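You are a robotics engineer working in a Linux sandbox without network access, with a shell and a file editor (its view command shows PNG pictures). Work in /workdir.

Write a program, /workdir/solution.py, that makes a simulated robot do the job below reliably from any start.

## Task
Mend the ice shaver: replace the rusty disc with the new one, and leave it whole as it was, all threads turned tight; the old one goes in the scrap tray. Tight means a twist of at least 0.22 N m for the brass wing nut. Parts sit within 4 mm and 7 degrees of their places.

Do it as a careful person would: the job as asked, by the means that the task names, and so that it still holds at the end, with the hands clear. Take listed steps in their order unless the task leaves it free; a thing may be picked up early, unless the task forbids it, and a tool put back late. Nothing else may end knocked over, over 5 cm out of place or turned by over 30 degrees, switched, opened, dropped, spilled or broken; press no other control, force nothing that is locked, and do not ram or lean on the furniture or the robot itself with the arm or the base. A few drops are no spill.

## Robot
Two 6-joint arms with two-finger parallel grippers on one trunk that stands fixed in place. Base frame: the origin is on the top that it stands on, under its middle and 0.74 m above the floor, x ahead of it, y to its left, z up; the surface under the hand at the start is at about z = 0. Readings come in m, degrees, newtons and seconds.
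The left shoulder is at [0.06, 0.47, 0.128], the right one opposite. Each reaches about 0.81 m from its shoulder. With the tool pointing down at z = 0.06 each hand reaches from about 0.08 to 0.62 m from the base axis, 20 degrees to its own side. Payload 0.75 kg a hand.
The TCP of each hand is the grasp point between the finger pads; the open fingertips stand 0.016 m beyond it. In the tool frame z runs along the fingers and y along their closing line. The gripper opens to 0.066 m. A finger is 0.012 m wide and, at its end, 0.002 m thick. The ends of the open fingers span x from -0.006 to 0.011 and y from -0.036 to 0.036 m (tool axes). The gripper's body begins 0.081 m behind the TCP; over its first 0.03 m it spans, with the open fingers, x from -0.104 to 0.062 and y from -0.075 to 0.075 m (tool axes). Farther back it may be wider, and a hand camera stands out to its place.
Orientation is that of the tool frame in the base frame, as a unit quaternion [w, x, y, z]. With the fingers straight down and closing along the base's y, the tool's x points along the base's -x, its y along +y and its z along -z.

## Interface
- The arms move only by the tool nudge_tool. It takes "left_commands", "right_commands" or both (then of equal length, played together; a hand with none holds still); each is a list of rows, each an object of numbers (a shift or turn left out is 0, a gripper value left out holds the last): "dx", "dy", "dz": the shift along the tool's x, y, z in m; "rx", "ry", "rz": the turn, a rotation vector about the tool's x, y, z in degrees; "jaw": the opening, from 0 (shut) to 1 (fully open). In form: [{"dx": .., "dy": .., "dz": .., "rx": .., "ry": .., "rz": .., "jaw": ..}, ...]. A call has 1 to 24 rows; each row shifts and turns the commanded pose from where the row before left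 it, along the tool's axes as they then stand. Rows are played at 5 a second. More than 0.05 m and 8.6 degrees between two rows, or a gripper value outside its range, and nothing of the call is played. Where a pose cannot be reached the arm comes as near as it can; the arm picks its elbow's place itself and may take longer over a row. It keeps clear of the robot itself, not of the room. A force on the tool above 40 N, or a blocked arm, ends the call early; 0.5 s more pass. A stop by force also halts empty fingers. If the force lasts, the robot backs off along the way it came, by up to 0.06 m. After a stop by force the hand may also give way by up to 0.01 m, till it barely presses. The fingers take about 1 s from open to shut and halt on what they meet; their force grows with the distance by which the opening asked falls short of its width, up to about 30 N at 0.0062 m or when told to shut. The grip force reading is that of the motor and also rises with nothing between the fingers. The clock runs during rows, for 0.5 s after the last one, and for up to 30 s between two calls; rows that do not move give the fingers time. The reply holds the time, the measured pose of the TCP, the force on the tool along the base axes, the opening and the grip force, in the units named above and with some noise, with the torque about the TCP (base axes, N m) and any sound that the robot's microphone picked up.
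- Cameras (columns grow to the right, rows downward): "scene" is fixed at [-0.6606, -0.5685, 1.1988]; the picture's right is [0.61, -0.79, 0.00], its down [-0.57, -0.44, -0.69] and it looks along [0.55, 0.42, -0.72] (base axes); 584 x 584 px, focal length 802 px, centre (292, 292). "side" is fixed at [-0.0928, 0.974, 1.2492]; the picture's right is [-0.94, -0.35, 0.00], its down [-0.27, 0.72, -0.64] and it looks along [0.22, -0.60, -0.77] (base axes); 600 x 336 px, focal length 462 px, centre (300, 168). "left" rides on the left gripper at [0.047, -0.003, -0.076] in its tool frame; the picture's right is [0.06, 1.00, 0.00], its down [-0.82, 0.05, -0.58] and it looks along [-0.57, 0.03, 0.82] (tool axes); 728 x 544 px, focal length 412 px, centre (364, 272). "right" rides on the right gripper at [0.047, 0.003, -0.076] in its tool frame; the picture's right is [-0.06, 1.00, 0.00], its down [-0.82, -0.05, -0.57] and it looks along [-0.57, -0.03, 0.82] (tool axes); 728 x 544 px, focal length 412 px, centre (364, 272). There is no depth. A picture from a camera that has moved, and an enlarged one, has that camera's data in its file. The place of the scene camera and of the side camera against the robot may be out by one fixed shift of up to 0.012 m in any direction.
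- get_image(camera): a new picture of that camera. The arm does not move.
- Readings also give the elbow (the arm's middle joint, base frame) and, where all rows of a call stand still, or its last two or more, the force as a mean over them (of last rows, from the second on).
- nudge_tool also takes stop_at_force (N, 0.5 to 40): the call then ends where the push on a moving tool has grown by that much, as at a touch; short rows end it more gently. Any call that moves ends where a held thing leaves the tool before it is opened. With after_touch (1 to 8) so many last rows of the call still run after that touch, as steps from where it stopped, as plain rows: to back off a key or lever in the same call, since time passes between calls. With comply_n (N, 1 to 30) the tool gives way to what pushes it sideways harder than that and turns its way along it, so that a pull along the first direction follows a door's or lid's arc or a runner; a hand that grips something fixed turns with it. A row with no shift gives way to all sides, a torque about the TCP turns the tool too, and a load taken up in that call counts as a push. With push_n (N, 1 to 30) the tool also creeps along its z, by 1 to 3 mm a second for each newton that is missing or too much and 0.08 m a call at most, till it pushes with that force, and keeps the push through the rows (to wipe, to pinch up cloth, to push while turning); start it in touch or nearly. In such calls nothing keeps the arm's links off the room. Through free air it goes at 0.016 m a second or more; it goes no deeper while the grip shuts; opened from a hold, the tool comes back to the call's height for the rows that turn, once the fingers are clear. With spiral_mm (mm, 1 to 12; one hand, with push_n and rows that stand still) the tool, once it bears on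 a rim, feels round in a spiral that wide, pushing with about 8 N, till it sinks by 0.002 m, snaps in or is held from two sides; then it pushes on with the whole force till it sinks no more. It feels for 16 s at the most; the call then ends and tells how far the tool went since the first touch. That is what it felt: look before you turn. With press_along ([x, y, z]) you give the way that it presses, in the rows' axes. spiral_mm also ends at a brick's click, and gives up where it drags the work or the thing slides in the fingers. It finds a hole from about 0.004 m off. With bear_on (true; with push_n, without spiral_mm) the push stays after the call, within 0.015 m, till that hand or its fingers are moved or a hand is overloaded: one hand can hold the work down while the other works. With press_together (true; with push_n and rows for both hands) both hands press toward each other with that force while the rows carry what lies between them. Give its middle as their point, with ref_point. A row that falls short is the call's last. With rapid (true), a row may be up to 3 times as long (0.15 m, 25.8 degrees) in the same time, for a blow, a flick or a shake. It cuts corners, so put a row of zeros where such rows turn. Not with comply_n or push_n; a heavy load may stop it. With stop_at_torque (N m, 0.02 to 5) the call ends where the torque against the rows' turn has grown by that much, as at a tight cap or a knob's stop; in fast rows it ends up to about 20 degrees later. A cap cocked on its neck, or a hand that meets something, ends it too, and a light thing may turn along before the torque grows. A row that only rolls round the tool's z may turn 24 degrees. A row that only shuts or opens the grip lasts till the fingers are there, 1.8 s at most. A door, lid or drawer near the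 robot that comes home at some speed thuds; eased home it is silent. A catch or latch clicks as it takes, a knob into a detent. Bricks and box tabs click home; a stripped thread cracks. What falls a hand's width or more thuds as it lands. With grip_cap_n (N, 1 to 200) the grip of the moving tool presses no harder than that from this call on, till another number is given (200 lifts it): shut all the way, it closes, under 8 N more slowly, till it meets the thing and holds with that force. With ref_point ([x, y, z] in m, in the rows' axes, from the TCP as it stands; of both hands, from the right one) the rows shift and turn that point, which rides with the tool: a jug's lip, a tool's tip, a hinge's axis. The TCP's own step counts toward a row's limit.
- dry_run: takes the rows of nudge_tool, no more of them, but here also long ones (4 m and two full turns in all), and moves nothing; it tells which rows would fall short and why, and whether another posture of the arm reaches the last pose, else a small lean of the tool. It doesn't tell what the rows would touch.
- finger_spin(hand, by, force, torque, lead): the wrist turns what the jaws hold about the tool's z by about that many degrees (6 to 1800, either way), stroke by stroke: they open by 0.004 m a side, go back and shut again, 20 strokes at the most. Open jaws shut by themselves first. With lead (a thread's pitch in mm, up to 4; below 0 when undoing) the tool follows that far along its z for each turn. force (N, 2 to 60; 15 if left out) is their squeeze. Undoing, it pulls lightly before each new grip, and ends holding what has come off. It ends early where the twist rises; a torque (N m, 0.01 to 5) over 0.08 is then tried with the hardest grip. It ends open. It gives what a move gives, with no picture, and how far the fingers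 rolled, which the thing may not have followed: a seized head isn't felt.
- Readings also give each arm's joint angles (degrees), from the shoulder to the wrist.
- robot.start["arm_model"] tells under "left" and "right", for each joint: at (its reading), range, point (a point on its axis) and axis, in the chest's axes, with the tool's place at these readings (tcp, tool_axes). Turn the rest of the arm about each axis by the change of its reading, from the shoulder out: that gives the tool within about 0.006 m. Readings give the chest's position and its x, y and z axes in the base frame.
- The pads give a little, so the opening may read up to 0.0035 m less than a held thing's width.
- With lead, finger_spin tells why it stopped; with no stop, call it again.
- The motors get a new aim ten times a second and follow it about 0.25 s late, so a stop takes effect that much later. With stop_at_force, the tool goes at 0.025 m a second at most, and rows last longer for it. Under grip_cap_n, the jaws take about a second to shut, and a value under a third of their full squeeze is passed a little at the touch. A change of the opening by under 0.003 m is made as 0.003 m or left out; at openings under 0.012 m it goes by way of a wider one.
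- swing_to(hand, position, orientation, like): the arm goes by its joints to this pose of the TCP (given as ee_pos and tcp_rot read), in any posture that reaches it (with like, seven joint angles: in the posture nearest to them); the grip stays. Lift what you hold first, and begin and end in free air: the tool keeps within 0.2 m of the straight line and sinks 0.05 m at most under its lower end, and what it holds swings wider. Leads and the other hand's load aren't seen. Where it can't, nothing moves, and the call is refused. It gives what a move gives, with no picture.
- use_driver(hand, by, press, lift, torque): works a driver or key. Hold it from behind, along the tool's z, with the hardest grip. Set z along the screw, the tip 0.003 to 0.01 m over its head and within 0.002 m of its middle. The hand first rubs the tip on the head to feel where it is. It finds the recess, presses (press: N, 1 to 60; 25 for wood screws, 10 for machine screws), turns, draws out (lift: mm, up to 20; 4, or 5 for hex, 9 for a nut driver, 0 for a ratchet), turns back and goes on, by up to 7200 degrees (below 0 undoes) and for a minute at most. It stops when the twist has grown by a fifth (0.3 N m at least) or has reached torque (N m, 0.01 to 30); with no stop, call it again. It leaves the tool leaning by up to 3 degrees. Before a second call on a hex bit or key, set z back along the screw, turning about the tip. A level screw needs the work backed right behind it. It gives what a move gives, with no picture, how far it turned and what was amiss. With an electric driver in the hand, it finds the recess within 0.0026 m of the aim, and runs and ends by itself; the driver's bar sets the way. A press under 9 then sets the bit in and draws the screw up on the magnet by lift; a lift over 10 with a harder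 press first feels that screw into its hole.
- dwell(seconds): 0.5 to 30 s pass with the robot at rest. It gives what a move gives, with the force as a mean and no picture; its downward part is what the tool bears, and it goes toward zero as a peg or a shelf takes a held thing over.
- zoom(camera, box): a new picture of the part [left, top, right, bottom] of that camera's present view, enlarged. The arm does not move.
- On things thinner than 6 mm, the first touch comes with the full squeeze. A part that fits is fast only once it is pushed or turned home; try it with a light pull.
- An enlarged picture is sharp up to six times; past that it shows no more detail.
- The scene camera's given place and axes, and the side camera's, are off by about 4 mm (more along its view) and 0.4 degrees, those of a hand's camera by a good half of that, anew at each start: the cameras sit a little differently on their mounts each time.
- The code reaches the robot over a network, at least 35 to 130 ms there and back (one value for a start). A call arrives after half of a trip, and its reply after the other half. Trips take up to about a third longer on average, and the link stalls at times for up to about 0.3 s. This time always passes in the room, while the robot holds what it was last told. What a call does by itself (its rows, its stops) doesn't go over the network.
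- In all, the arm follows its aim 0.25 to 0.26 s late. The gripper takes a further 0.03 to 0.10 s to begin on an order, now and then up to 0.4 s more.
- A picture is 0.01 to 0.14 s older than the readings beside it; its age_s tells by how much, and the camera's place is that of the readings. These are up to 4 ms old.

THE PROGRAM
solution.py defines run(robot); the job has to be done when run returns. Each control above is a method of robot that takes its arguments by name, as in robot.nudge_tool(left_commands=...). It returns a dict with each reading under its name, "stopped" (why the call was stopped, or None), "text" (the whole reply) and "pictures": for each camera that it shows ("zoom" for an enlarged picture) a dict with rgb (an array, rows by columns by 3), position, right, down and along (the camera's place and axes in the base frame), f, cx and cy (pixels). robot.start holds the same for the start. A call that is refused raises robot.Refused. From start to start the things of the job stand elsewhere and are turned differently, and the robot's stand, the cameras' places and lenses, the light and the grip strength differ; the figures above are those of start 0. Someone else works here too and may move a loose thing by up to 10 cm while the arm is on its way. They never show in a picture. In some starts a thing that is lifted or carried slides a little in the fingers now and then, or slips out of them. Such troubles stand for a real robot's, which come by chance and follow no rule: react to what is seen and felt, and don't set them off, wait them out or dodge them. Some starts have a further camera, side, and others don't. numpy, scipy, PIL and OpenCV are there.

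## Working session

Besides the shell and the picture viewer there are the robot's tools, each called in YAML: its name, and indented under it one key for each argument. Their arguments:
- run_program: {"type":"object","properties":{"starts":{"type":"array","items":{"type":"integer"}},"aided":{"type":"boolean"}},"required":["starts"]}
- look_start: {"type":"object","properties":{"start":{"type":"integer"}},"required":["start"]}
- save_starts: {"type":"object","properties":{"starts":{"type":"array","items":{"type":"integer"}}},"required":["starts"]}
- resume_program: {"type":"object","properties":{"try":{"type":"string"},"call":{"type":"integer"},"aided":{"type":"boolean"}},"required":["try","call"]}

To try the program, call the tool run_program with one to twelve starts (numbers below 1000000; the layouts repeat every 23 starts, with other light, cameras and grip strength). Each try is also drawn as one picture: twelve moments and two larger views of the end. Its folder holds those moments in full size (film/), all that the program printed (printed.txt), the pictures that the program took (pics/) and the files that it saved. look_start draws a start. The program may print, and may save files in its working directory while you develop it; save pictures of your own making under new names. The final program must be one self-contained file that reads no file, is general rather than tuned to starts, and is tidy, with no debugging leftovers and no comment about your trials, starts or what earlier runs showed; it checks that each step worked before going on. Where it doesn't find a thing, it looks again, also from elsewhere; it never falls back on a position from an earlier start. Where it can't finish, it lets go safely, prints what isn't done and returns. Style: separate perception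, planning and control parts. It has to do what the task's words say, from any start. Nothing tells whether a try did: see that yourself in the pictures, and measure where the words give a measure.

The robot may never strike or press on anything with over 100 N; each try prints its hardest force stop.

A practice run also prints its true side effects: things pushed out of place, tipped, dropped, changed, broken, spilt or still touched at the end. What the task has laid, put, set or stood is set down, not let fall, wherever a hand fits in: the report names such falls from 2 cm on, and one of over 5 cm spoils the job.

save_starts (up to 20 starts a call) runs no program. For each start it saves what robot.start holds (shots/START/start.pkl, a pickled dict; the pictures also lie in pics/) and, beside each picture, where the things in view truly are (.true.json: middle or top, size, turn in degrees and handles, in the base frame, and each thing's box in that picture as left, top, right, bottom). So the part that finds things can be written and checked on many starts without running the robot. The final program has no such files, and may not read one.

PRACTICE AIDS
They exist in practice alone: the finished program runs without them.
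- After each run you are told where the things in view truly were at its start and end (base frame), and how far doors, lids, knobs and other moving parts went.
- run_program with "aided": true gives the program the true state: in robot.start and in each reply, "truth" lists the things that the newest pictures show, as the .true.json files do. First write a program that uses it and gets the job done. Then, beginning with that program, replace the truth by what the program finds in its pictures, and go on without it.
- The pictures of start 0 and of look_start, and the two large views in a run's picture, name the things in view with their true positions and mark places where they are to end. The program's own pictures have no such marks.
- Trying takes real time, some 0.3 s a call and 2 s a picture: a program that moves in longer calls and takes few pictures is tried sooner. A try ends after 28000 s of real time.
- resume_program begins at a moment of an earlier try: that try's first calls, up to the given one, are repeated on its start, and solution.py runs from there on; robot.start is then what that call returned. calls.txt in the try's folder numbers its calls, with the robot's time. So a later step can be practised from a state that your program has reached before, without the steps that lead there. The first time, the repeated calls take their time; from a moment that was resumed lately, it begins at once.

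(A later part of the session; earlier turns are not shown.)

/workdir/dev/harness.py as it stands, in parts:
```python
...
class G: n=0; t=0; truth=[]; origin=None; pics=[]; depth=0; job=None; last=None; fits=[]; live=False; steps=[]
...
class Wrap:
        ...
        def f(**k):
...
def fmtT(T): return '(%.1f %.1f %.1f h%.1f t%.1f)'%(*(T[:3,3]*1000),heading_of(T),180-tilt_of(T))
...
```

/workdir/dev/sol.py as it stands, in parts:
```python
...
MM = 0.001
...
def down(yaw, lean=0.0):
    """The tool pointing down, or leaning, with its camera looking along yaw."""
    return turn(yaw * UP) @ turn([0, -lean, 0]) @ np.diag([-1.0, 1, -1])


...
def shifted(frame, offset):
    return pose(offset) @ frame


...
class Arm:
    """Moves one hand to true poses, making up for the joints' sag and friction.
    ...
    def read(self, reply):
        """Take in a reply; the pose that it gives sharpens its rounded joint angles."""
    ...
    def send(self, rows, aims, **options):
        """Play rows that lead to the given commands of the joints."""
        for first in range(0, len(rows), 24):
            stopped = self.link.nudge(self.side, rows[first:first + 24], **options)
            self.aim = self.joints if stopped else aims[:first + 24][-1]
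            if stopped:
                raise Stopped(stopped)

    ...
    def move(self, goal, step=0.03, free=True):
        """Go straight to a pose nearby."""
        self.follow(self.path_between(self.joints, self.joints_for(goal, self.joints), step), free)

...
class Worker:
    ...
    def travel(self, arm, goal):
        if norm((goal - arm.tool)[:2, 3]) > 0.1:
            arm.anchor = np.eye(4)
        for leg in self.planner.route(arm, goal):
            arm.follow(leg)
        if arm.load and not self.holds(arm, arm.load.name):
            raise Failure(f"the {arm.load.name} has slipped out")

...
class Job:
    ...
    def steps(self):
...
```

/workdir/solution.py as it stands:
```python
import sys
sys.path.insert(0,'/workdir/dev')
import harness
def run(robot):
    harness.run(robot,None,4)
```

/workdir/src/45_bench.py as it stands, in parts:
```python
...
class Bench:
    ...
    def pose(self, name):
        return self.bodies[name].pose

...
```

```bash
cd /workdir && cat src/45_bench.py; cat build.py; cat dev/harness.py; cat dev/replay.py
```

```text
CELL, CELLS = 4 * MM, 225
FLOOR = np.stack(np.meshgrid(*[np.arange(-CELLS, CELLS + 1) * CELL] * 2, 0.0, indexing="ij"), -1)[:, :, 0]


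def cells(points):
    """Index into a map of the table."""
    index = np.clip(np.round(points[..., :2] / CELL).astype(int) + CELLS, 0, 2 * CELLS)
    return index[..., 0], index[..., 1]


def whole_shaver(frame):
    bodies = {name: Body(PARTS[name].solids, frame @ PARTS[name].home) for name in (OLD_DISC, *STACK)}
    return {SHAVER: Body(FRAME, frame), **bodies}


Load = namedtuple("Load", "name pose")


def hand_bodies(tool, width, load, side=None):
    """A hand and what it holds."""
    bodies = {(side, finger): Body(FINGERS[finger], tool @ pose((0, finger * width / 2, 0))) for finger in SIDES}
    bodies[side, "palm"] = Body(PALM, tool)
    if load:
        bodies[load.name] = Body(PARTS[load.name].solids, tool @ load.pose)
    return bodies


def levelled(frame):
    """The pose of a thing if it stood on the table."""
    return pose(position(frame) * [1, 1, 0], yaw=yaw_of(frame))


def over_shaver(frame):
    return height_of(frame) > 0.06 and norm(frame[:2, 3]) < 0.11


class Bench:
    """What is known of the table and the things on it, in the shaver's axes."""

    def __init__(self):
        self.bodies = {MAST: Body(draw_mast(), pose())}
        self.unsure = {NEW_DISC, TRAY}
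        self.bare = np.zeros(FLOOR.shape[:2], bool)

    def put(self, name, frame):
        self.bodies[name] = Body(PARTS[name].solids, frame)

    def pose(self, name):
        return self.bodies[name].pose

    def in_shaver(self, name):
        return name in self.bodies and over_shaver(self.pose(name))

    def note_ground(self, picture, known):
        """Record where a picture shows bare table."""
        pixels = picture.project(FLOOR)
        shown = picture.shows(pixels) & (picture.eye[2] > 0.5 * np.linalg.norm(FLOOR - picture.eye, axis=2))
        columns, rows = np.round(pixels[shown]).astype(int).T
        self.bare[shown] = np.where(hidden_by(picture, known, rim=8)[rows, columns], self.bare[shown],
                                    picture.likeness(WOOD)[rows, columns] > 0.3)


class Eyes:
    """Takes pictures, and keeps the bench and the arms' calibration up to date with them."""

    RESTING = loose((0.01, 0.01, 2 * MM), (0.5, 0.5, 10))
    SEATED = loose((1.5 * MM, 1.5 * MM, 0.7 * MM), (0.7, 0.7, 3))
    HANDLED = loose(2 * MM, (2, 2, 6))

    def __init__(self, link, bench):
        self.link, self.bench = link, bench
        self.fixed = {name: Picture(data).camera for name, data in link.start["pictures"].items()
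                      if name not in ("left", "right")}
        self.watcher = None

    def scene(self):
        scene = dict(self.bench.bodies)
        for arm in self.link.arms:
            scene.update(arm.bodies())
        return scene

    def overview(self):
        """New pictures of the fixed cameras."""
        return [Picture(self.link.picture(name), camera) for name, camera in self.fixed.items()]

    def note_ground(self, pictures):
        for picture in pictures:
            self.bench.note_ground(picture, self.scene().values())

    @staticmethod
    def convincing(support, share=0.5):
        return support.share > share and support.count > 10

    def find_shaver(self, pictures):
        """Look for the shaver in the base frame; once it is found, change over to its axes."""
        searches = (ColourSearch(picture, self.scene().values()) for picture in pictures)
        for frame in (frame for search in searches
                      for frame in search.candidates(whole_shaver(pose()).values(), 180, np.array([0.2, 0, 0]), 0.55)):
            bodies = whole_shaver(frame)
            whole = Mover(position(frame), loose((0.02, 0.02, 0), (0, 0, 8)), bodies)
            cameras = [Mover(picture.eye, loose(8 * MM, 0.4), pictures=[picture]) for picture in pictures]
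            support = overall(fit(pictures, {**self.scene(), **bodies}, list(bodies), [whole, *cameras], 10).values())
            if self.convincing(support):
                stand = inverse(whole.motion @ frame)
                self.fixed = {name: stand @ mover.motion @ camera
                              for (name, camera), mover in zip(self.fixed.items(), cameras)}
                self.bench.bodies = {MAST: Body(draw_mast(), stand), **whole_shaver(pose())}
                for arm in self.link.arms:
                    arm.calibration.first_stand = stand
                return True
        return False

    def sight_fingers(self, arm):
        """Learn from the fingers where the camera sits on the hand."""
        picture, scene, calibration = arm.picture(), arm.bodies(), arm.calibration
        axes = np.kron(np.eye(2), arm.tool[:3, :3])
        freedom = np.linalg.cholesky(calibration.prior[calibration.MOUNT, calibration.MOUNT])
        camera = Mover(picture.eye, axes @ freedom, pictures=[picture])
        fingers = [(arm.side, side) for side in SIDES]
        if not self.convincing(overall(fit([picture], scene, fingers, [camera], 24).values())):
            return False
        calibration.set_mount(inverse(arm.tool) @ camera.motion @ picture.camera, axes.T @ camera.spread @ axes)
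        return True

    def sight_shaver(self, arm):
        """Learn from the shaver where a hand truly is, though it may be far from where it is thought to be."""
        picture, own, scene = arm.picture(), arm.bodies(), self.scene()
        names = [SHAVER] + [name for name in PARTS if self.bench.in_shaver(name)]
        guesses = [np.eye(4)]
        if len(arm.calibration.sightings) < 4:
            guesses.append(aim_at_red(picture, [scene[name] for name in names], own.values(), 150))
        results = []
        for shift in guesses:
            for freedom, reach in ((loose(0.015, 3), 16), (loose(0.005, 1), 8)):
                view = picture.seen_from(shift @ picture.camera)
                camera = Mover(view.eye, freedom, own, [view])
                hand = dict(zip(own, placed(shift, own.values())))
                support = overall(fit([view], {**scene, **hand}, names, [camera], reach).values())
                shift = camera.motion @ shift
            results.append((support, shift @ picture.camera, camera.spread))
        support, camera, spread = max(results, key=lambda result: result[0].share)
        if support.share > 0.6:
            arm.calibration.learn(arm.joints, camera, spread)
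        return support.share > 0.6

    def match(self, pictures, name, guesses, freedom, reach, bias=0.0):
        """The pose of a thing that fits the pictures best, and its support; earlier guesses get the benefit of a bias."""
        scene, results = self.scene(), []
        for guess in guesses:
            scene[name] = Body(PARTS[name].solids, guess)
            mover = Mover(centre_of(scene[name]), freedom, [name])
            support = fit(pictures, scene, [name], [mover], reach)[name]
            results.append((mover.motion @ guess, support))
        return results[np.argmax([support.share - bias * rank for rank, (_, support) in enumerate(results)])]

    def spot(self, picture, name, centre, reach):
        """Look for a thing on the table, within reach of centre."""
        part = PARTS[name]
        search = ColourSearch(picture, [body for other, body in self.scene().items() if other != name])
        guesses = search.candidates([Body(part.solids, pose())], part.period, centre, reach)
        if not guesses:
            return False
        frame, _ = self.match([picture], name, guesses, self.RESTING, 12, bias=0.08)
        guesses = [pose(yaw=yaw) for yaw in wrap(np.arange(0, part.period, 15), part.period)]
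        frame, support = self.match([picture], name, [levelled(frame) @ guess for guess in guesses], self.RESTING, 8)
        found = self.convincing(support, 0.62)
        if found:
            self.bench.put(name, frame)
        return found

    def locate(self, arm, name):
        """Measure a thing on the table from close by; False if the hand's camera does not show it."""
        picture, level = arm.picture(), levelled(self.bench.pose(name))
        frame, support = self.match([picture], name, [level], self.RESTING, 12)
        if self.convincing(support) and name not in self.bench.unsure:
            self.bench.put(name, frame)
        elif self.spot(picture, name, position(level), 0.13):
            self.bench.unsure.discard(name)
        else:
            self.bench.unsure.add(name)
        self.note_ground([picture])
        return name not in self.bench.unsure

    def rematch(self, pictures, name):
        """The pose of a part that may have slid or turned, or None."""
        guesses = [self.scene()[name].pose @ pose(yaw=yaw) for yaw in (0, -22, 22)]
        frame, _ = self.match(pictures, name, guesses, 3 * self.HANDLED, 32)
        frame, support = self.match(pictures, name, [frame], self.HANDLED, 6)
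        return frame if self.convincing(support) else None

    def check_load(self, arm):
        """Measure how a part lies in the fingers."""
        picture, name = arm.picture(), arm.load.name
        frame, support = self.match([picture], name, [arm.carried], self.HANDLED, 12)
        if not self.convincing(support):
            frame = self.rematch([picture], name)
        if frame is None:
            raise Failure(f"the {name} is not seen in the fingers")
        arm.take(name, frame)
        self.note_ground([picture])

    def measure(self, arm, name):
        """Measure a hand and the parts in and over the shaver, above all the named one, from two sides."""
        views = {arm: arm.picture()}
        if self.watcher:
            views[self.watcher] = self.watcher.picture(around=0.15 * UP, radius=0.115)
        scene = self.scene()
        parts = [other for other in PARTS if other in scene and over_shaver(scene[other].pose)]
        for reach in (10, 28):
            cameras = {hand: Mover(view.eye, loose(2 * MM, 0.3), hand.bodies(), [view]) for hand, view in views.items()}
            movers = {other: Mover(centre_of(scene[other]), self.HANDLED if other == name else self.SEATED, [other])
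                      for other in parts}
            supports = fit(list(views.values()), scene, [SHAVER, *parts], [*cameras.values(), *movers.values()], reach)
            if supports[SHAVER].share > 0.6:
                break
        if not self.convincing(supports[SHAVER]):
            raise Failure("the shaver is not seen")
        for hand, camera in cameras.items():
            views[hand] = views[hand].seen_from(camera.motion @ views[hand].camera)
            hand.sighted(views[hand].camera, camera.spread)
        for other in parts:
            frame = moved(scene[other].pose, [m for m in (cameras[arm], movers[other]) if other in m.bodies])
            if not self.convincing(supports[other]):
                frame = self.rematch(list(views.values()), name) if other == name else scene[other].pose
            if frame is None:
                raise Failure(f"the {name} is not seen at the shaver")
            if other in self.bench.bodies:
                self.bench.put(other, frame)
            else:
                arm.take(other, frame)
        return self.scene()[name].pose
"""build.py final | dev [state.pkl [last step]]"""
import sys,glob
code=''.join(open(f).read() for f in sorted(glob.glob('/workdir/src/*.py')))
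compile(code,'sol','exec')
open('/workdir/dev/sol.py','w').write(code)
if sys.argv[1]=='final': open('/workdir/solution.py','w').write(code)
else:
    state=sys.argv[2] if len(sys.argv)>2 and sys.argv[2]!='-' else None
    last=int(sys.argv[3]) if len(sys.argv)>3 else 99
    open('/workdir/solution.py','w').write(f"import sys\nsys.path.insert(0,'/workdir/dev')\nimport harness\ndef run(robot):\n    harness.run(robot,{state!r},{last})\n")
print(len(code.splitlines()),'lines')
import pickle,time,traceback,os,sys,functools
import numpy as np, cv2
import sol
from sol import *
np.set_printoptions(precision=1,suppress=True,linewidth=200,floatmode='fixed',sign=' ')
S6=np.repeat([1000,1],3)
class G: n=0; t=0; truth=[]; origin=None; pics=[]; depth=0; job=None; last=None; fits=[]; live=False; steps=[]
def log(*a): print('  [%4d %5.0f]'%(G.n,G.t),*a,flush=True)
class Wrap:
    def __init__(s,robot): s.r=robot; s.start=robot.start; s.Refused=robot.Refused
    def __getattr__(s,name):
        def f(**k):
            G.n+=1; r=getattr(s.r,name)(**k)
            G.t=r.get('time_s',G.t)
            if r.get('truth'): G.truth=r['truth']
            if name in('get_image','zoom'):
                (c,p),=r['pictures'].items(); G.pics.append((G.n,c,{k:v for k,v in p.items() if k!='rgb'}))
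            else: G.last=r
            tx=r.get('text','')
            if r.get('stopped'): log('STOPPED',r['stopped'],'|',tx[:300].replace('\n',' / '))
            elif any(w in tx for w in('sound','thud','click','crack','short','reach')): log('TEXT',[l for l in tx.split('\n') if any(w in l for w in('sound','thud','click','crack','short','reach'))])
            return r
        return f
sol.Link.__getstate__=lambda s:{k:v for k,v in s.__dict__.items() if k not in('robot','start')}
def fmt(P): return '(%.1f %.1f %.1f y%.1f t%.1f)'%(*(P[:3,3]*1000),yaw_of(P),tilt_of(P))
def fmtT(T): return '(%.1f %.1f %.1f h%.1f t%.1f)'%(*(T[:3,3]*1000),heading_of(T),180-tilt_of(T))
TN={WHEEL:'hand wheel',NUTS[0]:'brass wing nut',NUTS[1]:'brass wing nut',LEAFLET:'shaver leaflet'}
def true(name,P):
    ts=[t for t in G.truth if t['name']==TN.get(name,name)]
    if not ts or G.origin is None: return ''
    t=min(ts,key=lambda t:norm(np.array(t['centre'])-G.origin-P[:3,3]))
    c=(np.array(t['centre'])-G.origin)*1000; z=t['foot_top_z'][0]*1000
    me=corners_of([Body(PARTS[name].solids,P)]); mc=apply(P,centre_of(Body(PARTS[name].solids,pose())))*1000
    return 'true(%.0f %.0f %.0f y%.0f t%d) err(%.1f %.1f %.1f y%.0f)'%(c[0],c[1],z,wrap(t['yaw']+90),t['tilt'],*(mc-c),wrap(yaw_of(P)-t['yaw']-90,PARTS[name].period))
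_fit=sol.fit
def fit_(pictures,scene,names,movers,reach=6.0):
    r=_fit(pictures,scene,names,movers,reach); G.fits.append((pictures,dict(scene),names,movers,reach,r)); return r
sol.fit=fit_
def short(n): return n[0][0]+str(n[1]) if isinstance(n,tuple) else n.split()[-1][:5] if n not in NUTS else n[0]+'nut'
def sup(r): return ' '.join('%s %.2f/%d'%(short(n),*s) for n,s in r.items())
def eyes(name):
    f=getattr(sol.Eyes,name)
    @functools.wraps(f)
    def g(s,*a):
        top=G.depth==0; G.depth+=1; n0=G.n; t0=time.process_time()
        if top:
            G.fits=[]; pics=G.pics; G.pics=[]
            blob=pickle.dumps((s,name,a)) if G.live else None
            arm=a[0] if isinstance(a[0],sol.Arm) else None; T0=arm and arm.tool; W0=s.watcher and s.watcher.tool
        r='FAIL'
        try: r=f(s,*a); return r
        finally:
            G.depth-=1
            if top:
                if blob:
                    os.makedirs('snaps',exist_ok=True); G.k=getattr(G,'k',0)+1
                    pickle.dump((blob,G.pics,G.truth,G.origin),open('snaps/%04d_%03d_%s.pkl'%(n0+1,G.k,name),'wb'))
                nm=next((x for x in a if isinstance(x,str)),arm and arm.load and arm.load.name)
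                sc=s.scene(); out=[name,arm.side[0] if arm else '',nm or '','' if isinstance(r,np.ndarray) or r is None else r]
                if nm in sc: out+=[fmt(sc[nm].pose),true(nm,sc[nm].pose)]
                if arm and arm.load: out+=['grip',fmtT(inverse(arm.load.pose))]
                if name in('measure','sight_shaver'): out+=['dT',difference(arm.tool,T0)*S6]
                if name=='measure' and W0 is not None: out+=['dW',difference(s.watcher.tool,W0)[:3]*1000]
                if name=='sight_fingers': out+=[arm.calibration.mount[:3,3]*1000]
                if name=='find_shaver': out+=[fmt(inverse(s.link.arms[0].calibration.stand))]
                fs=G.fits
                if len(fs)>4: out+=['|',' '.join('%.2f'%overall(x[5].values()).share for x in fs),'/%d'%overall(fs[-1][5].values()).count]
                else: out+=['|',' ; '.join(sup(x[5]) for x in fs)]
                log(*out,'%.1fs'%(time.process_time()-t0))
    setattr(sol.Eyes,name,g)
for n in('find_shaver','sight_fingers','sight_shaver','spot','locate','check_load','measure'): eyes(n)
def traced(cls,name,say):
    f=getattr(cls,name)
    @functools.wraps(f)
    def g(s,*a,**k):
        n0=G.n; t0=time.process_time(); r='FAIL'; G.steps0=len(G.steps)
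        try: r=f(s,*a,**k); return r
        finally:
            m=say(s,a,r,G.n-n0,time.process_time()-t0)
            if m: log(name,m)
    setattr(cls,name,g)
def force(arm): return 'F%s'%np.array(G.last[arm.side+'_force'])
traced(sol.Arm,'settle',lambda s,a,r,n,t:n and '%d %s'%(n,difference(a[0],s.tool)*S6))
traced(sol.Arm,'move',lambda s,a,r,n,t:G.steps.append(difference(a[0],s.tool)[:3]*1000))
traced(sol.Arm,'feel_to',lambda s,a,r,n,t:'%s %s %s lagz %s xy %s'%(r,fmtT(s.tool),force(s),np.array(G.steps[-n:])[:,2],np.array(G.steps[-1][:2])))
traced(sol.Arm,'jaws',lambda s,a,r,n,t:a[0]==0 and '%.1f %s %s'%(s.width*1000,fmtT(s.tool),force(s)))
traced(sol.Arm,'roll',lambda s,a,r,n,t:'%.0f %s tw %.2f lag %.2f w %.1f %s'%(a[0],fmtT(s.tool),s.twist,(s.joints-s.aim)[5],s.width*1000,force(s)))
traced(sol.Arm,'steady_twist',lambda s,a,r,n,t:'%.3f'%r)
traced(sol.Worker,'travel',lambda s,a,r,n,t:'%s %s %d calls miss %s %.1fs'%(a[0].side[0],fmtT(a[1]),n,difference(a[1],a[0].tool)*S6,t))
traced(sol.Planner,'parking',lambda s,a,r,n,t:'%s %.1fs'%(fmt(r) if isinstance(r,np.ndarray) else r,t))
traced(sol.NutDriver,'yields',lambda s,a,r,n,t:'%s %s %s'%(r,fmtT(s.arm.tool),force(s.arm)))
def run(robot,state,last):
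    G.live=True
    w=Wrap(robot); first=0
    if state:
        job,first,G.n,G.origin,start=pickle.load(open(state,'rb')); job.link.robot=w; job.link.start=start
        for n,b in job.bench.bodies.items():
            if n in PARTS: job.bench.put(n,b.pose)
    else:
        job=Job(w)
        G.truth=robot.start.get('truth',[])
        c=[t for t in G.truth if t['name']=='cross bar']
        if c: G.origin=np.array([*np.round(c[0]['centre'][:2],2),0])
    pickle.dump(job.link.start,open('start.pkl','wb'))
    steps=job.steps(); t0=time.time()
    try:
        for i,(title,step) in enumerate(steps):
            if i<first: continue
            pickle.dump((job,i,G.n,G.origin,job.link.start),open('state_%d.pkl'%i,'wb'))
            print('== %d %s (call %d, %.0f s real)'%(i,title,G.n,time.time()-t0),flush=True)
            if i>last: return
            if not job.attempt(step):
                print('NOT DONE'); job.give_up(); return
        print('DONE (call %d, %.0f s real, cpu %.0f)'%(G.n,time.time()-t0,time.process_time()))
    except Exception: print(traceback.format_exc())
"""replay.py RUN CALL... : re-run the looks at these calls with the present code and draw them to /tmp/a.png"""
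import sys,glob,os; sys.path.insert(0,'/workdir/dev')
from harness import *
from PIL import Image
def overlay(pic,groups,others=(),scale=1.3,spacing=3):
    im=cv2.resize(pic.rgb.astype(np.uint8),None,fx=scale,fy=scale,interpolation=cv2.INTER_CUBIC)
    cols=[(0,255,255),(0,255,0),(255,0,255),(60,120,255),(255,255,255),(255,255,0),(255,128,0)]
    for k,b in enumerate(groups):
        if not any(s.trust>0 for s in b.solids): continue
        e,_=visible_edges(pic,[b],[g for g in groups if g is not b]+list(others),spacing)
        for p in (pic.project(e.point)+0.5)*scale-0.5:
            cv2.circle(im,(int(round(p[0]*16)),int(round(p[1]*16))),8,cols[k%len(cols)],-1,cv2.LINE_AA,4)
    return im
def sheet(ims,cols,out='/tmp/a.png',maxw=1900):
    h=max(i.shape[0] for i in ims);w=max(i.shape[1] for i in ims); cols=min(cols,len(ims))
    W=np.zeros((h*((len(ims)+cols-1)//cols),w*cols,3),np.uint8)
    for k,i in enumerate(ims): W[(k//cols)*h:(k//cols)*h+i.shape[0],(k%cols)*w:(k%cols)*w+i.shape[1]]=i
    if W.shape[1]>maxw: W=cv2.resize(W,None,fx=maxw/W.shape[1],fy=maxw/W.shape[1],interpolation=cv2.INTER_AREA)
    Image.fromarray(W).save(out)
class Fake:
    def __init__(s,run,pics): s.run,s.pics=run,list(pics)
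    def get_image(s,**k):
        n,c,d=s.pics.pop(0); G.n=n
        return {'pictures':{c:{**d,'rgb':np.array(Image.open(glob.glob(f'{s.run}/pics/{n:03d}_{c}.png')[0]).convert('RGB'))}}}
    zoom=get_image
def rundir(r): return glob.glob(f'/workdir/runs/{r}*')[0] if not os.path.isdir(r) else r
def load(f):
    run=os.path.dirname(os.path.dirname(f))
    blob,pics,G.truth,G.origin=pickle.load(open(f,'rb')); e,name,a=pickle.loads(blob)
    e.link.robot=Fake(run,pics); e.link.start=pickle.load(open(run+'/start.pkl','rb'))
    for n,b in e.bench.bodies.items():
        if n in PARTS: e.bench.put(n,b.pose)
    return e,name,a
def replay(f):
    e,name,a=load(f)
    try: getattr(e,name)(*a)
    except Failure as x: print('   ',x)
    return e,name,a
def drawn(fitted):
    pictures,scene,names,movers,reach,r=fitted
    B={n:Body(b.solids,moved(b.pose,[m for m in movers if n in m.bodies])) for n,b in scene.items()}
    return [overlay(p.seen_from(moved(p.camera,[m for m in movers if p in m.pictures])),[B[n] for n in names],[b for n,b in B.items() if n not in names]) for p in pictures]
def snap(run,call): return [f for f in sorted(glob.glob(rundir(run)+'/snaps/*.pkl')) if int(os.path.basename(f)[:4])<=call][-1]
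if __name__=='__main__':
    ims=[]
    for c in sys.argv[2:]:
        f=snap(sys.argv[1],int(c)) if '_' not in c else glob.glob(rundir(sys.argv[1])+f'/snaps/*{c}*')[0]
        e,name,a=replay(f)
        if G.fits: ims+=drawn(G.fits[-1] if name in('measure','check_load') else max(G.fits,key=lambda x:overall(x[5].values()).share))
    sheet(ims,2)
```

```bash
cd /workdir && ls runs | tail -5; cut -c1-230 runs/016_start3/printed.txt | head -150
```

```text
013_start3
014_start3
015_start3
016_start3
016_start8
== 0 find the shaver (call 0, 0 s real)
  [   2     0] find_shaver   True (140.6 104.5 0.0 y-0.1 t0.0) | frame 0.87/365 disc 1.00/9 drum 0.94/47 spind 0.92/10 bar 0.89/50 lnut 0.77/65 rnut 0.73/69 wheel 0.94/200 1.0s
  [   4     0] spot  leaflet True (366.9 229.8 -0.7 y8.5 t0.4) true(366 229 0 y8 t0) err(0.2 0.2 -1.7 y1) | 1.00 0.38 0.15 1.00 0.36 0.21 0.28 0.27 0.23 /146 0.4s
  [   6     0] spot  scrap tray True (77.3 -371.9 -0.5 y-0.2 t0.1) true(80 -370 0 y0 t0) err(-2.7 -1.9 -0.5 y-0) | 0.89 0.86 0.64 0.43 0.43 0.42 0.59 0.73 0.54 0.43 0.35 0.48 0.58 /98 0.4s
== 1 calibrate the hands (call 6, 4 s real)
  [   9    10] travel r (160.0 -300.0 250.0 h118.0 t30.0) 3 calls miss [-0.1 -0.2  1.5  0.1 -0.0 -0.2] 0.1s
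  [  11    16] travel l (30.0 130.0 310.0 h-80.0 t0.0) 2 calls miss [-0.3 -0.0  1.2 -0.3  0.1 -0.2] 0.1s
  [  13    18] sight_fingers l  True [ 48.6  -0.1 -77.4] | l-1 0.92/111 l1 0.99/109 0.1s
  [  15    19] sight_fingers l  True [ 48.8  -0.1 -77.9] | l-1 0.93/106 l1 0.98/110 0.0s
  [  16    19] sight_shaver l  True dT [21.3  6.1 -0.1  2.4 -4.0 -1.3] | frame 0.28/262 wheel 0.30/273 bar 0.41/68 spind 0.41/19 drum 0.30/62 disc 0.29/6 lnut 0.44/53 rnut 1.00/0 ; frame 0.29/261 wheel 0.30/274 bar 0.42/66 spind 0
  [  18    25] travel l (100.0 60.0 280.0 h-130.0 t0.0) 2 calls miss [-1.3  0.6 -0.2 -0.0  0.1  0.2] 0.1s
  [  19    25] sight_shaver l  True dT [-2.1 -1.9 -1.0  0.3  0.1  0.1] | frame 0.83/341 wheel 0.84/269 bar 0.84/79 spind 0.98/12 drum 0.91/67 disc 0.93/13 lnut 0.81/10 rnut 0.85/33 ; frame 0.84/341 wheel 0.84/269 bar 0.84/79 spind
  [  21    35] travel l (-30.0 100.0 290.0 h-40.0 t0.0) 2 calls miss [ 1.9 -1.7  0.2 -0.2  0.1  0.3] 0.1s
  [  22    35] sight_shaver l  True dT [-0.2 -0.1 -0.5 -0.0 -0.1  0.1] | frame 0.84/287 wheel 0.94/246 bar 0.91/74 spind 0.97/15 drum 0.89/56 disc 1.00/9 lnut 0.63/59 rnut 0.00/0 ; frame 0.84/287 wheel 0.94/246 bar 0.91/74 spind 0
  [  25    50] travel l (120.0 0.0 270.0 h-180.0 t0.0) 3 calls miss [-2.4 -0.3  0.3 -0.1 -0.1 -0.2] 0.1s
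  [  26    50] sight_shaver l  True dT [-0.2 -0.3  1.1 -0.0 -0.1  0.1] | frame 0.84/386 wheel 0.87/294 bar 0.89/89 spind 1.00/21 drum 0.89/96 disc 1.00/13 lnut 0.74/52 rnut 0.77/51 ; frame 0.84/386 wheel 0.86/294 bar 0.89/89 spind
  [  29    58] travel l (30.0 170.0 200.0 h-100.0 t10.0) 3 calls miss [ 0.5  0.4  1.5 -0.2 -0.1  0.4] 0.1s
  [  30    58] sight_shaver l  True dT [-0.4 -0.1 -0.1  0.0 -0.0 -0.1] | frame 0.87/363 wheel 0.61/164 bar 0.75/71 spind 1.00/11 drum 0.98/163 disc 0.44/5 lnut 0.81/59 rnut 1.00/1 ; frame 0.87/363 wheel 0.60/164 bar 0.75/71 spind 
  [  32    63] travel l (0.0 40.0 290.0 h-90.0 t0.0) 2 calls miss [ 0.3  0.6  2.5 -0.6 -0.0  0.3] 0.1s
  [  33    63] sight_shaver l  True dT [-0.0  0.1  0.2 -0.0  0.0 -0.0] | frame 0.77/133 wheel 0.88/399 bar 0.96/83 spind 1.00/31 drum 0.85/90 disc 1.00/5 lnut 0.68/44 rnut 1.00/4 ; frame 0.77/133 wheel 0.88/399 bar 0.96/83 spind 1
  [  35    66] travel l (30.0 130.0 310.0 h-80.0 t0.0) 2 calls miss [ 1.2  1.2 -1.4  0.2 -0.1  0.4] 0.1s
  [  36    71] travel r (160.0 -250.0 270.0 h90.0 t0.0) 1 calls miss [ 2.1 -0.4  2.0  0.1 -0.4 -0.2] 0.1s
  [  38    72] sight_fingers r  True [ 46.3   3.5 -74.8] | r-1 0.99/115 r1 0.97/114 0.1s
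  [  40    74] sight_fingers r  True [ 46.5   3.6 -75.2] | r-1 0.97/108 r1 0.96/110 0.0s
  [  41    74] sight_shaver r  True dT [16.2  4.7 -0.8 -3.1 -3.3 -0.1] | frame 0.17/177 wheel 0.35/47 bar 0.31/10 spind 0.43/9 drum 0.45/69 disc 0.04/7 lnut 0.35/14 rnut 0.00/0 ; frame 0.18/177 wheel 0.41/46 bar 0.21/9 spind 0.37/
  [  42    76] travel r (100.0 -180.0 260.0 h115.0 t10.0) 1 calls miss [-0.1 -1.5  2.0  0.6  0.1  0.0] 0.1s
  [  43    76] sight_shaver r  True dT [-0.1 -2.0 -0.5 -0.2  0.3 -0.3] | frame 0.84/331 wheel 0.90/163 bar 0.86/45 spind 0.98/18 drum 0.99/111 disc 0.71/9 lnut 0.62/13 rnut 0.53/47 ; frame 0.84/331 wheel 0.91/163 bar 0.86/45 spind
  [  46    85] TEXT ['right hand out of reach, approached as far as the arm can: row 7 (row 7: joint 5 at its end (1 is at the shoulder); short by 0.004 m and 1.0 degrees)']
  [  47    86] TEXT ["right hand out of reach, approached as far as the arm can: row 1 (row 1: the arm can't take that pose from this posture; short by 0.012 m and 1.0 degrees)"]
  [  48    87] travel r (20.0 -220.0 220.0 h90.0 t30.0) 5 calls miss [  39.9  176.7 -184.0  -31.2   -3.2   22.6] 0.2s
  [  49    87] sight_shaver r  True dT [-2.9 -7.6  5.6  0.3 -0.5  1.2] | frame 0.00/0 wheel 0.98/63 bar 1.00/2 spind 0.00/0 drum 0.00/0 disc 0.00/0 lnut 1.00/3 rnut 0.00/0 ; frame 0.00/0 wheel 0.98/63 bar 1.00/2 spind 0.00/0 drum 
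  [  50    88] TEXT ["right hand out of reach, approached as far as the arm can: row 1 (row 1: the arm can't take that pose from this posture; short by 0.045 m and 6.0 degrees)"]
  [  53    97] travel r (170.0 -150.0 160.0 h135.0 t35.0) 4 calls miss [-14.0  28.6  -6.2   2.4  -3.2   2.8] 0.1s
  [  54    97] sight_shaver r  True dT [-0.6 -0.5 -1.1 -0.3 -0.2 -0.3] | frame 0.79/383 wheel 0.80/69 bar 0.80/93 spind 1.00/13 drum 0.97/158 disc 0.90/9 lnut 0.90/32 rnut 0.74/48 ; frame 0.79/383 wheel 0.80/69 bar 0.80/93 spind 1
  [  56   101] travel r (160.0 -300.0 250.0 h118.0 t30.0) 2 calls miss [-8.9 11.6 -4.1 -0.2 -0.9  0.8] 0.1s
== 2 look over the table (call 56, 54 s real)
  [  59   101] spot  new disc False | 0.08 0.11 0.09 0.08 0.07 0.10 0.10 0.10 0.13 0.11 0.08 0.09 0.08 0.08 /107 0.6s
  [  61   105] travel l (6.6 161.1 330.2 h-70.0 t0.0) 2 calls miss [-0.6 -1.8  0.0 -0.1  0.2 -0.4] 0.1s
  [  62   105] spot  new disc True (50.6 217.2 0.3 y31.9 t0.0) true(50 216 0 y32 t0) err(0.6 1.2 -0.1 y-0) | 0.99 0.09 0.08 0.99 0.99 0.35 0.85 0.86 0.86 0.38 0.86 0.86 0.86 0.39 0.99 /82 0.7s
  [  63   112] travel l (6.6 161.1 330.2 h-130.0 t0.0) 1 calls miss [ 0.8  3.3 -0.1  0.3 -0.1  0.4] 0.1s
  [  65   117] travel l (130.8 274.8 330.2 h-25.0 t0.0) 1 calls miss [ 1.2 -1.1 -0.3  0.2 -0.0 -0.1] 0.1s
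  [  67   122] travel l (130.8 274.8 330.2 h-85.0 t0.0) 1 calls miss [-2.1  1.5 -2.0  0.2  0.3  0.0] 0.1s
== 3 take off the hand wheel (call 68, 66 s real)
  [  70   125] travel r (160.0 -300.0 250.0 h118.0 t30.0) 2 calls miss [-1.0  0.6 -0.7  0.0 -0.0  0.4] 0.1s
  [  72   125] sight_shaver r  True dT [-0.7  0.1 -1.5 -0.1 -0.1 -0.2] | frame 0.83/283 wheel 0.80/78 bar 0.83/44 spind 0.59/9 drum 0.98/73 disc 0.59/5 lnut 0.71/1 rnut 0.73/34 ; frame 0.83/282 wheel 0.81/79 bar 0.83/44 spind 0.59
  [  75   132] travel l (0.0 -3.0 243.0 h-90.0 t0.0) 2 calls miss [-0.5 -0.1  3.0 -0.5 -0.1 -0.1] 0.1s
  [  77   132] measure l hand wheel  (-0.2 0.2 185.2 y-0.1 t1.3) true(0 -1 183 y0 t1) err(-0.2 0.7 -1.5 y-0) dT [-0.2 -0.3  0.2  0.0 -0.1 -0.1] dW [-1.0 -0.4 -1.2] | frame 0.86/340 wheel 0.89/698 bar 0.93/179 spind 0.96/76 drum 0.
  [  78   134] settle 1 [-0.7 -0.6  0.2  0.5 -0.2 -0.2]
  [  81   136] feel_to True (-0.8 -2.5 213.3 h-90.5 t1.5) F[  1.2 -12.3   3.9] lagz [ 1.7  2.0  1.9] xy [ 0.6 -0.9]
  [  91   144] settle 10 [-0.4  0.3 -2.0  0.2 -0.3 -0.0]
  [  92   145] jaws 26.6 (-0.2 -3.8 215.4 h-90.0 t1.1) F[-0.1  5.1  0.5]
  [  96   148] feel_to True (-1.0 -4.6 242.7 h-89.8 t1.0) F[-1.3 11.2 -7.6] lagz [-1.2  2.3  1.5  0.5] xy [ 0.8  0.8]
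  [  98   148] measure l hand wheel  (-0.6 -0.6 212.7 y0.1 t1.6) true(0 -2 211 y0 t2) err(-0.6 0.9 -1.1 y0) grip (-0.0 -2.9 29.9 h-89.8 t0.6) dT [ 0.4  0.2 -0.2  0.0 -0.0  0.0] dW [-0.6 -0.0  0.3] | frame 0.86/339 wheel 0.83/652 b
  [  99   148] check_load l hand wheel  (-0.6 -0.6 212.6 y0.1 t1.6) true(0 -2 211 y0 t2) err(-0.6 0.9 -1.1 y0) grip (-0.1 -2.9 29.9 h-89.8 t0.5) | wheel 0.84/473 0.2s
  [  99   148] parking (147.3 79.5 -0.1 y-0.2 t0.0) 0.1s
  [ 102   155] travel l (147.2 76.6 79.9 h-90.0 t0.5) 3 calls miss [-0.3 -0.4  0.2  0.0  0.1  0.2] 0.1s
  [ 103   155] check_load l hand wheel  (147.6 79.9 49.7 y-0.5 t0.0) true(148 80 49 y0 t0) err(-0.4 -0.1 -1.1 y-0) grip (-0.1 -2.9 30.0 h-89.7 t0.6) | wheel 0.82/480 0.2s
  [ 105   157] settle 1 [-0.4  0.1  0.0  0.2  0.3 -0.4]
  [ 110   161] feel_to False (148.2 75.7 29.5 h-90.0 t0.7) F[-0.9  0.2 12.4] lagz [ 0.4 -0.8 -0.5 -1.7 -4.1] xy [-1.1  0.9]
  [ 114   164] locate l hand wheel True (148.1 79.5 0.1 y-0.2 t0.3) true(149 80 0 y0 t0) err(-0.9 -0.7 -1.6 y-0) | wheel 0.88/435 0.1s
== 4 take off the right wing nut (call 114, 93 s real)
  [ 118   172] travel l (-0.5 -77.4 212.1 h-90.1 t0.4) 3 calls miss [-0.1 -1.3  3.2 -0.8 -0.1 -0.1] 0.1s
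  [ 120   172] measure l right wing nut  (-0.4 -77.9 162.7 y-0.1 t0.9) true(0 -78 162 y0 t0) err(-0.2 0.2 0.9 y-0) dT [ 0.2 -0.5 -0.9  0.2  0.0 -0.1] dW [ 0.2  0.1 -0.1] | frame 0.86/466 bar 0.90/221 spind 0.83/53 drum 0.98/266 di
  [ 121   173] settle 1 [-0.4 -0.7  0.8 -0.3  0.3  0.2]
  [ 124   175] feel_to True (-0.0 -77.8 183.1 h-90.1 t1.0) F[ 3.2 -9.7  4.1] lagz [-1.1 -2.0  1.1] xy [-0.1  0.1]
  [ 125   177] jaws 15.8 (-0.3 -78.0 182.7 h-90.1 t1.1) F[  2.2 -11.1   6.9]
  [ 126   178] roll 135 (-0.5 -78.2 183.0 h44.4 t1.1) tw -0.02 lag -0.80 w 14.7 F[ 0.8 -2.5 -0.1]
  [ 129   182] roll -179 (-0.4 -78.4 183.7 h-134.7 t1.2) tw 0.00 lag 0.15 w 52.8 F[ 0.6 -0.9 -1.1]
  [ 131   182] measure l right wing nut  (-0.0 -77.9 163.1 y111.1 t0.4) true(0 -78 162 y112 t0) err(-0.0 0.0 0.3 y-1) dT [ 0.3  0.1  1.0  0.0  0.1  0.4] dW [-0.2 -0.4 -0.2] | frame 0.89/428 bar 0.84/249 spind 0.81/66 drum 0.97/295
  [ 133   185] settle 2 [ 0.4 -0.1 -0.7  0.0 -0.1 -0.0]
  [ 134   186] jaws 14.7 (-0.5 -78.0 184.0 h-134.9 t0.1) F[ 1.1 -3.6 -2.4]
  [ 135   188] roll 180 (-0.1 -77.7 184.5 h44.9 t0.0) tw -0.01 lag -0.51 w 14.7 F[ 1.4 -4.4 -0.4]
  [ 138   192] roll -180 (-0.5 -77.1 185.8 h-134.4 t0.1) tw 0.02 lag 0.34 w 52.8 F[-1.6  9.3 -5.1]
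  [ 139   193] settle 1 [ 0.2  0.3 -0.1  0.1 -0.0 -0.5]
  [ 140   194] jaws 14.7 (0.0 -77.6 179.8 h-134.6 t0.7) F[-0.6  5.5  0.0]
  [ 141   197] roll 180 (-1.0 -78.4 180.4 h44.2 t0.5) tw -0.04 lag -0.63 w 14.7 F[ 0.6 -4.6  9.6]
  [ 144   201] roll -179 (-0.8 -78.1 181.6 h-134.7 t0.6) tw 0.02 lag 0.27 w 52.8 F[-1.1  6.8 -2.5]
  [ 148   204] settle 4 [ 0.0 -0.1 -0.9 -0.0  0.1  0.1]
  [ 149   205] jaws 14.7 (-0.3 -78.1 183.7 h-135.1 t0.1) F[  2.9 -16.4   4.2]
  [ 150   208] roll 180 (-0.2 -77.8 184.2 h44.2 t0.3) tw -0.03 lag -0.96 w 14.7 F[  1.6 -10.9  -0.2]
  [ 153   212] roll -179 (-0.6 -78.0 183.6 h-134.8 t0.3) tw 0.03 lag 0.12 w 52.8 F[-0.2  0.3 -1.8]
  [ 154   213] jaws 14.7 (-0.4 -78.0 183.6 h-135.0 t0.3) F[ 0.9 -2.6  0.3]
  [ 155   215] roll 180 (-0.2 -77.8 184.2 h44.0 t0.3) tw -0.04 lag -1.02 w 14.7 F[-0.7  2.0 -0.9]
  [ 158   220] roll -179 (-1.0 -78.3 184.3 h-134.9 t0.5) tw 0.01 lag 0.06 w 52.8 F[ 0.4 -3.2  0.7]
  [ 160   220] measure l right wing nut  (-0.2 -77.8 165.5 y109.7 t0.8) true(0 -78 165 y110 t0) err(-0.0 0.1 0.7 y-0) dT [ 0.1 -0.2 -0.5 -0.1 -0.0 -0.2] dW [ 0.1  0.2  0.1] | frame 0.90/424 bar 0.83/255 spind 0.84/79 drum 0.97/294
  [ 165   224] settle 5 [ 0.2 -0.1  0.2 -0.2 -0.3 -0.0]
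  [ 166   225] jaws 14.7 (0.3 -78.0 184.9 h-135.0 t0.3) F[-1.5 10.1  0.4]
  [ 167   227] roll 180 (-0.5 -78.5 185.4 h44.3 t0.3) tw -0.04 lag -0.71 w 14.7 F[-0.1  0.8  4.6]
  [ 170   231] roll -179 (-0.5 -78.3 185.8 h-134.7 t0.3) tw 0.01 lag 0.20 w 52.8 F[ 1.2 -6.4  1.7]
  [ 177   237] settle 7 [ 0.4  0.4  0.9 -0.1 -0.0 -0.2]
  [ 178   238] jaws 15.0 (-1.1 -79.1 184.4 h-134.9 t0.1) F[-1.3  8.4 -0.1]
  [ 179   240] roll 180 (0.7 -77.4 185.0 h44.7 t0.5) tw -0.05 lag -0.68 w 15.0 F[-0.5  7.3  2.0]
  [ 182   245] roll -180 (0.9 -77.4 185.3 h-134.7 t0.4) tw -0.00 lag 0.28 w 52.8 F[ 1.5 -9.4  2.4]
  [ 185   247] settle 3 [-0.1  0.4  0.7 -0.0  0.0  0.1]
  [ 186   248] jaws 14.7 (-0.4 -78.4 185.0 h-135.2 t0.2) F[-3.0 12.2  0.1]
  [ 187   251] roll 180 (-0.0 -78.1 185.5 h44.4 t0.5) tw -0.05 lag -0.93 w 14.7 F[ 0.2  4.5  4.5]
  [ 190   255] roll -180 (-0.3 -78.0 185.5 h-134.9 t0.5) tw -0.00 lag 0.11 w 52.8 F[ 0.1 -1.3 -0.7]
  [ 193   257] settle 3 [-0.6 -0.1  0.6 -0.2 -0.0  0.0]
  [ 194   258] jaws 14.7 (-0.1 -77.9 185.9 h-134.9 t0.3) F[ 1.4 -6.7  0.9]
  [ 195   261] roll 180 (-0.2 -78.4 186.7 h44.7 t0.0) tw -0.04 lag -0.68 w 14.7 F[ 2.1 -5.8  0.6]
  [ 197   262] yields False (-0.2 -78.3 186.7 h44.9 t0.2) F[ -2.9  11.7 -14.0]
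  [ 200   266] roll -180 (-0.9 -78.8 186.8 h-134.2 t0.3) tw -0.01 lag 0.36 w 52.8 F[ 0.2  1.1 -2.8]
  [ 202   266] measure l right wing nut  (-0.1 -77.8 168.2 y111.1 t0.6) true(0 -78 167 y111 t0) err(-0.1 0.1 0.4 y0) dT [-0.1 -0.0 -0.1  0.0  0.0  0.2] dW [ 0.0 -0.1  0.1] | frame 0.88/420 bar 0.84/258 spind 0.82/81 drum 0.98/293 
  [ 203   267] settle 1 [-0.0 -0.2  0.1 -0.1 -0.0 -0.4]
  [ 204   269] jaws 14.7 (0.2 -77.6 189.8 h-134.8 t0.2) F[ 1.8 -8.1 -0.7]
  [ 205   271] roll 180 (-1.2 -78.7 190.3 h44.3 t0.5) tw -0.05 lag -0.66 w 14.7 F[ 2.3 -9.3  1.1]
  [ 207   272] yields False (-1.2 -78.6 190.2 h44.4 t0.5) F[-0.8  9.2 -8.5]
  [ 210   277] roll -179 (-1.4 -79.1 189.7 h-134.4 t0.7) tw 0.03 lag 0.41 w 52.8 F[ 1.3 -3.5 -0.5]
  [ 212   278] settle 2 [ 0.1  0.4  0.7  0.3 -0.1 -0.0]
  [ 213   280] jaws 14.7 (-0.2 -77.9 187.2 h-135.0 t0.1) F[-0.5  0.0  4.2]
  [ 214   282] roll 180 (-0.8 -78.2 187.8 h44.5 t0.1) tw -0.02 lag -0.74 w 14.7 F[ 2.0  0.2  3.8]
  [ 216   283] yields False (-0.8 -78.1 188.0 h44.8 t0.2) F[-0.8 -1.4 -6.2]
  [ 219   288] roll -180 (-1.3 -77.2 188.3 h-134.4 t0.2) tw -0.02 lag 0.30 w 52.8 F[ 0.3 -1.6 -0.1]
  [ 223   291] settle 4 [ 0.3  0.3  0.3  0.1  0.0  0.0]
  [ 224   292] jaws 14.7 (0.7 -77.7 185.4 h-134.9 t0.4) F[ 1.1 -4.7  4.4]
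  [ 225   294] roll 180 (-1.1 -78.5 185.2 h44.2 t0.3) tw -0.02 lag -0.96 w 14.7 F[ 1.2 -9.7  7.5]
  [ 227   296] yields False (-1.1 -78.3 186.5 h44.7 t0.4) F[-1.4  5.1 -5.7]
  [ 230   300] roll -180 (-2.0 -78.2 186.9 h-134.6 t0.6) tw 0.02 lag 0.36 w 52.8 F[ 1.1 -6.8  1.5]
  [ 233   302] settle 3 [ 0.1  0.3 -0.4  0.3 -0.1 -0.1]
  [ 234   304] jaws 14.7 (-0.6 -78.8 188.7 h-134.9 t0.5) F[ 0.6 -4.3  7.1]
  [ 235   306] roll 180 (0.1 -77.9 188.5 h44.6 t0.2) tw -0.02 lag -0.76 w 14.7 F[-0.2 -0.6  3.9]
  [ 237   307] yields True (-0.1 -78.4 191.8 h44.8 t0.4) F[-2.0  7.2 -5.0]
  [ 239   309] feel_to False (-0.4 -78.4 199.7 h44.7 t0.5) F[-1.4 10.1 -6.8] lagz [-1.7  2.8] xy [ 0.4 -0.0]
    the right wing nut sticks
  [ 247   316] feel_to True (-0.3 -79.5 284.9 h45.1 t0.6) F[ -3.5  16.0 -10.4] lagz [ 0.8  0.2 -0.0 -0.1] xy [-0.8  0.0]
  [ 250   321] travel l (-0.7 -78.8 228.1 h22.5 t0.3) 2 calls miss [-0.7  0.4 -1.4 -0.1 -0.0  0.3] 0.1s
  [ 252   321] measure l right wing nut  (-0.2 -78.3 169.3 y112.2 t1.0) true(0 -78 169 y112 t0) err(-0.1 -0.2 0.5 y0) dT [ 0.0  0.2  0.5  0.1 -0.1 -0.3] dW [-0.1  0.1  0.0] | 0.85 0.84 0.54 0.86 0.83 /189 0.7s
  [ 255   324] settle 3 [ 1.1  0.4  0.5  0.3  0.2  0.1]
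  [ 258   326] feel_to True (-0.6 -77.8 188.9 h22.4 t0.9) F[  1.8 -10.2   4.2] lagz [ 1.1 -0.3  1.8] xy [ 0.5 -0.2]
  [ 259   328] jaws 15.8 (-1.0 -78.0 188.4 h22.4 t1.0) F[  3.6 -10.8   4.3]
  [ 260   329] roll 23 (-0.3 -77.7 188.5 h44.1 t1.0) tw -0.09 lag -0.86 w 14.7 F[ 1.4 -5.2  0.0]
  [ 262   330] yields True (-0.1 -78.0 190.6 h44.3 t0.7) F[-0.4  1.8 -3.0]
  [ 264   332] feel_to True (-0.0 -78.4 200.8 h44.1 t0.6) F[-2.4 13.0 -5.6] lagz [ 0.5  1.7] xy [-0.1  0.4]
  [ 266   332] measure l right wing nut  (0.2 -78.8 181.6 y112.8 t1.4) true(0 -79 181 y113 t0) err(0.2 0.5 -0.2 y-0) grip (0.1 -0.2 18.8 h-68.6 t0.6) dT [ 0.3  0.3 -0.4 -0.2 -0.0  0.1] dW [-0.1  0.1 -0.3] | frame 0.85/630 bar 0.90
  [ 267   332] check_load l right wing nut  (0.1 -78.8 181.6 y112.8 t1.6) true(0 -79 181 y113 t0) err(0.2 0.5 -0.2 y-0) grip (0.1 -0.2 18.8 h-68.6 t0.9) | rnut 0.77/114 0.2s
  [ 267   332] parking (-116.0 78.7 -0.5 y-21.4 t0.0) 0.1s
  [ 271   345] travel l (-116.0 78.6 68.3 h-90.0 t0.9) 4 calls miss [-1.8 -0.9  1.8 -0.8  0.2 -0.2] 0.2s
  [ 272   345] check_load l right wing nut  (-114.1 79.8 47.7 y-21.1 t0.4) true(-114 80 46 y-21 t1) err(-0.2 -0.2 0.9 y-0) grip (0.1 -0.2 18.8 h-68.8 t0.4) | rnut 0.94/114 0.1s
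  [ 274   347] settle 1 [-0.9 -0.1  0.1 -0.1  0.0 -0.3]
  [ 278   350] feel_to False (-115.3 77.2 19.4 h-90.1 t0.7) F[  0.9   1.3  17.1] lagz [ 0.1  1.2 -1.0 -3.2] xy [-0.7  1.3]
  [ 282   354] locate l right wing nut True (-115.0 77.2 0.2 y-21.8 t0.2) true(-115 78 0 y-22 t0) err(0.0 -0.9 -0.6 y0) | rnut 0.94/89 0.1s
== 5 take off the left wing nut (call 282, 208 s real)
```

```bash
cd /workdir && ls runs/016_start3 | head -30; sed -n 130,145p runs/016_start3/calls.txt | cut -c1-400; ls dev
```

```text
calls.txt
film
film.png
pics
printed.txt
snaps
solution.py
start.pkl
state_0.pkl
state_1.pkl
state_2.pkl
state_3.pkl
state_4.pkl
state_5.pkl
130 182.6 s get_image
131 182.6 s zoom
132 183.8 s nudge_tool
133 184.6 s nudge_tool
134 185.9 s nudge_tool
135 188.2 s nudge_tool
136 189.0 s nudge_tool
137 190.2 s nudge_tool
138 192.3 s nudge_tool
139 193.1 s nudge_tool
140 194.4 s nudge_tool
141 196.8 s nudge_tool
142 197.5 s nudge_tool
143 198.9 s nudge_tool
144 201.0 s nudge_tool
145 201.8 s nudge_tool
__pycache__
base.py
base2.py
bundle.py
fit1.py
harness.py
kin.py
lib.py
model0.py
model1.py
replay.py
sol.py
```

```bash
cd /workdir && python3 - <<'E'
import re
s=open('dev/harness.py').read()
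s=s.replace("def run(robot,state,last):","""_send=sol.Arm.send
def send_(s,rows,aims,**k):
    j0=s.joints; a0=s.aim
    try: return _send(s,rows,aims,**k)
    finally:
        with open('trace.txt','a') as f:
            f.write('%d %.2f %s %d '%(G.n,G.t,s.side[0],len(rows))+' '.join('%.3f'%v for v in np.r_[a0,s.aim,j0,s.joints,s.middle,s.band])+'\\n')
sol.Arm.send=send_
def run(robot,state,last):""")
s=s.replace("    steps=job.steps(); t0=time.time()\n","    if isinstance(last,str):\n        try: exec(open(last).read(),{**globals(),'job':job})\n        except Exception: print(traceback.format_exc())\n        return\n    steps=job.steps(); t0=time.time()\n")
open('dev/harness.py','w').write(s)
s=open('build.py').read()
s=s.replace("last=int(sys.argv[3]) if len(sys.argv)>3 else 99","last=(int(sys.argv[3]) if sys.argv[3].isdigit() else sys.argv[3]) if len(sys.argv)>3 else 99")
s=s.replace("{last})","{last!r})")
open('build.py','w').write(s)
E
mkdir -p exp; cat > exp/e1.py <<'E'
arm=job.left
job.worker.travel(arm,pose((0,0.078,0.23),down(-135)))
np.set_printoptions(precision=2)
def show(tag): print(tag,'%.1f'%G.t,fmtT(arm.tool),'lag',arm.aim-arm.joints,'j',arm.joints)
rng=np.random.default_rng(0)
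goal=arm.tool
for k in range(14):
    d=np.array([0,0,rng.choice([-3,-1.5,1.5,3,-6,6])*MM])+rng.normal(0,0.5*MM,3)
    goal=shifted(arm.tool,d)
    a0=arm.aim
    arm.move(goal); print('move',d*1000,'daim',arm.aim-a0); show('   ')
    for i in range(3):
        arm.send([{}],[arm.aim]); show('  w')
E
python3 build.py dev /workdir/runs/016_start3/state_5.pkl /workdir/exp/e1.py
```

```text
1961 lines
```

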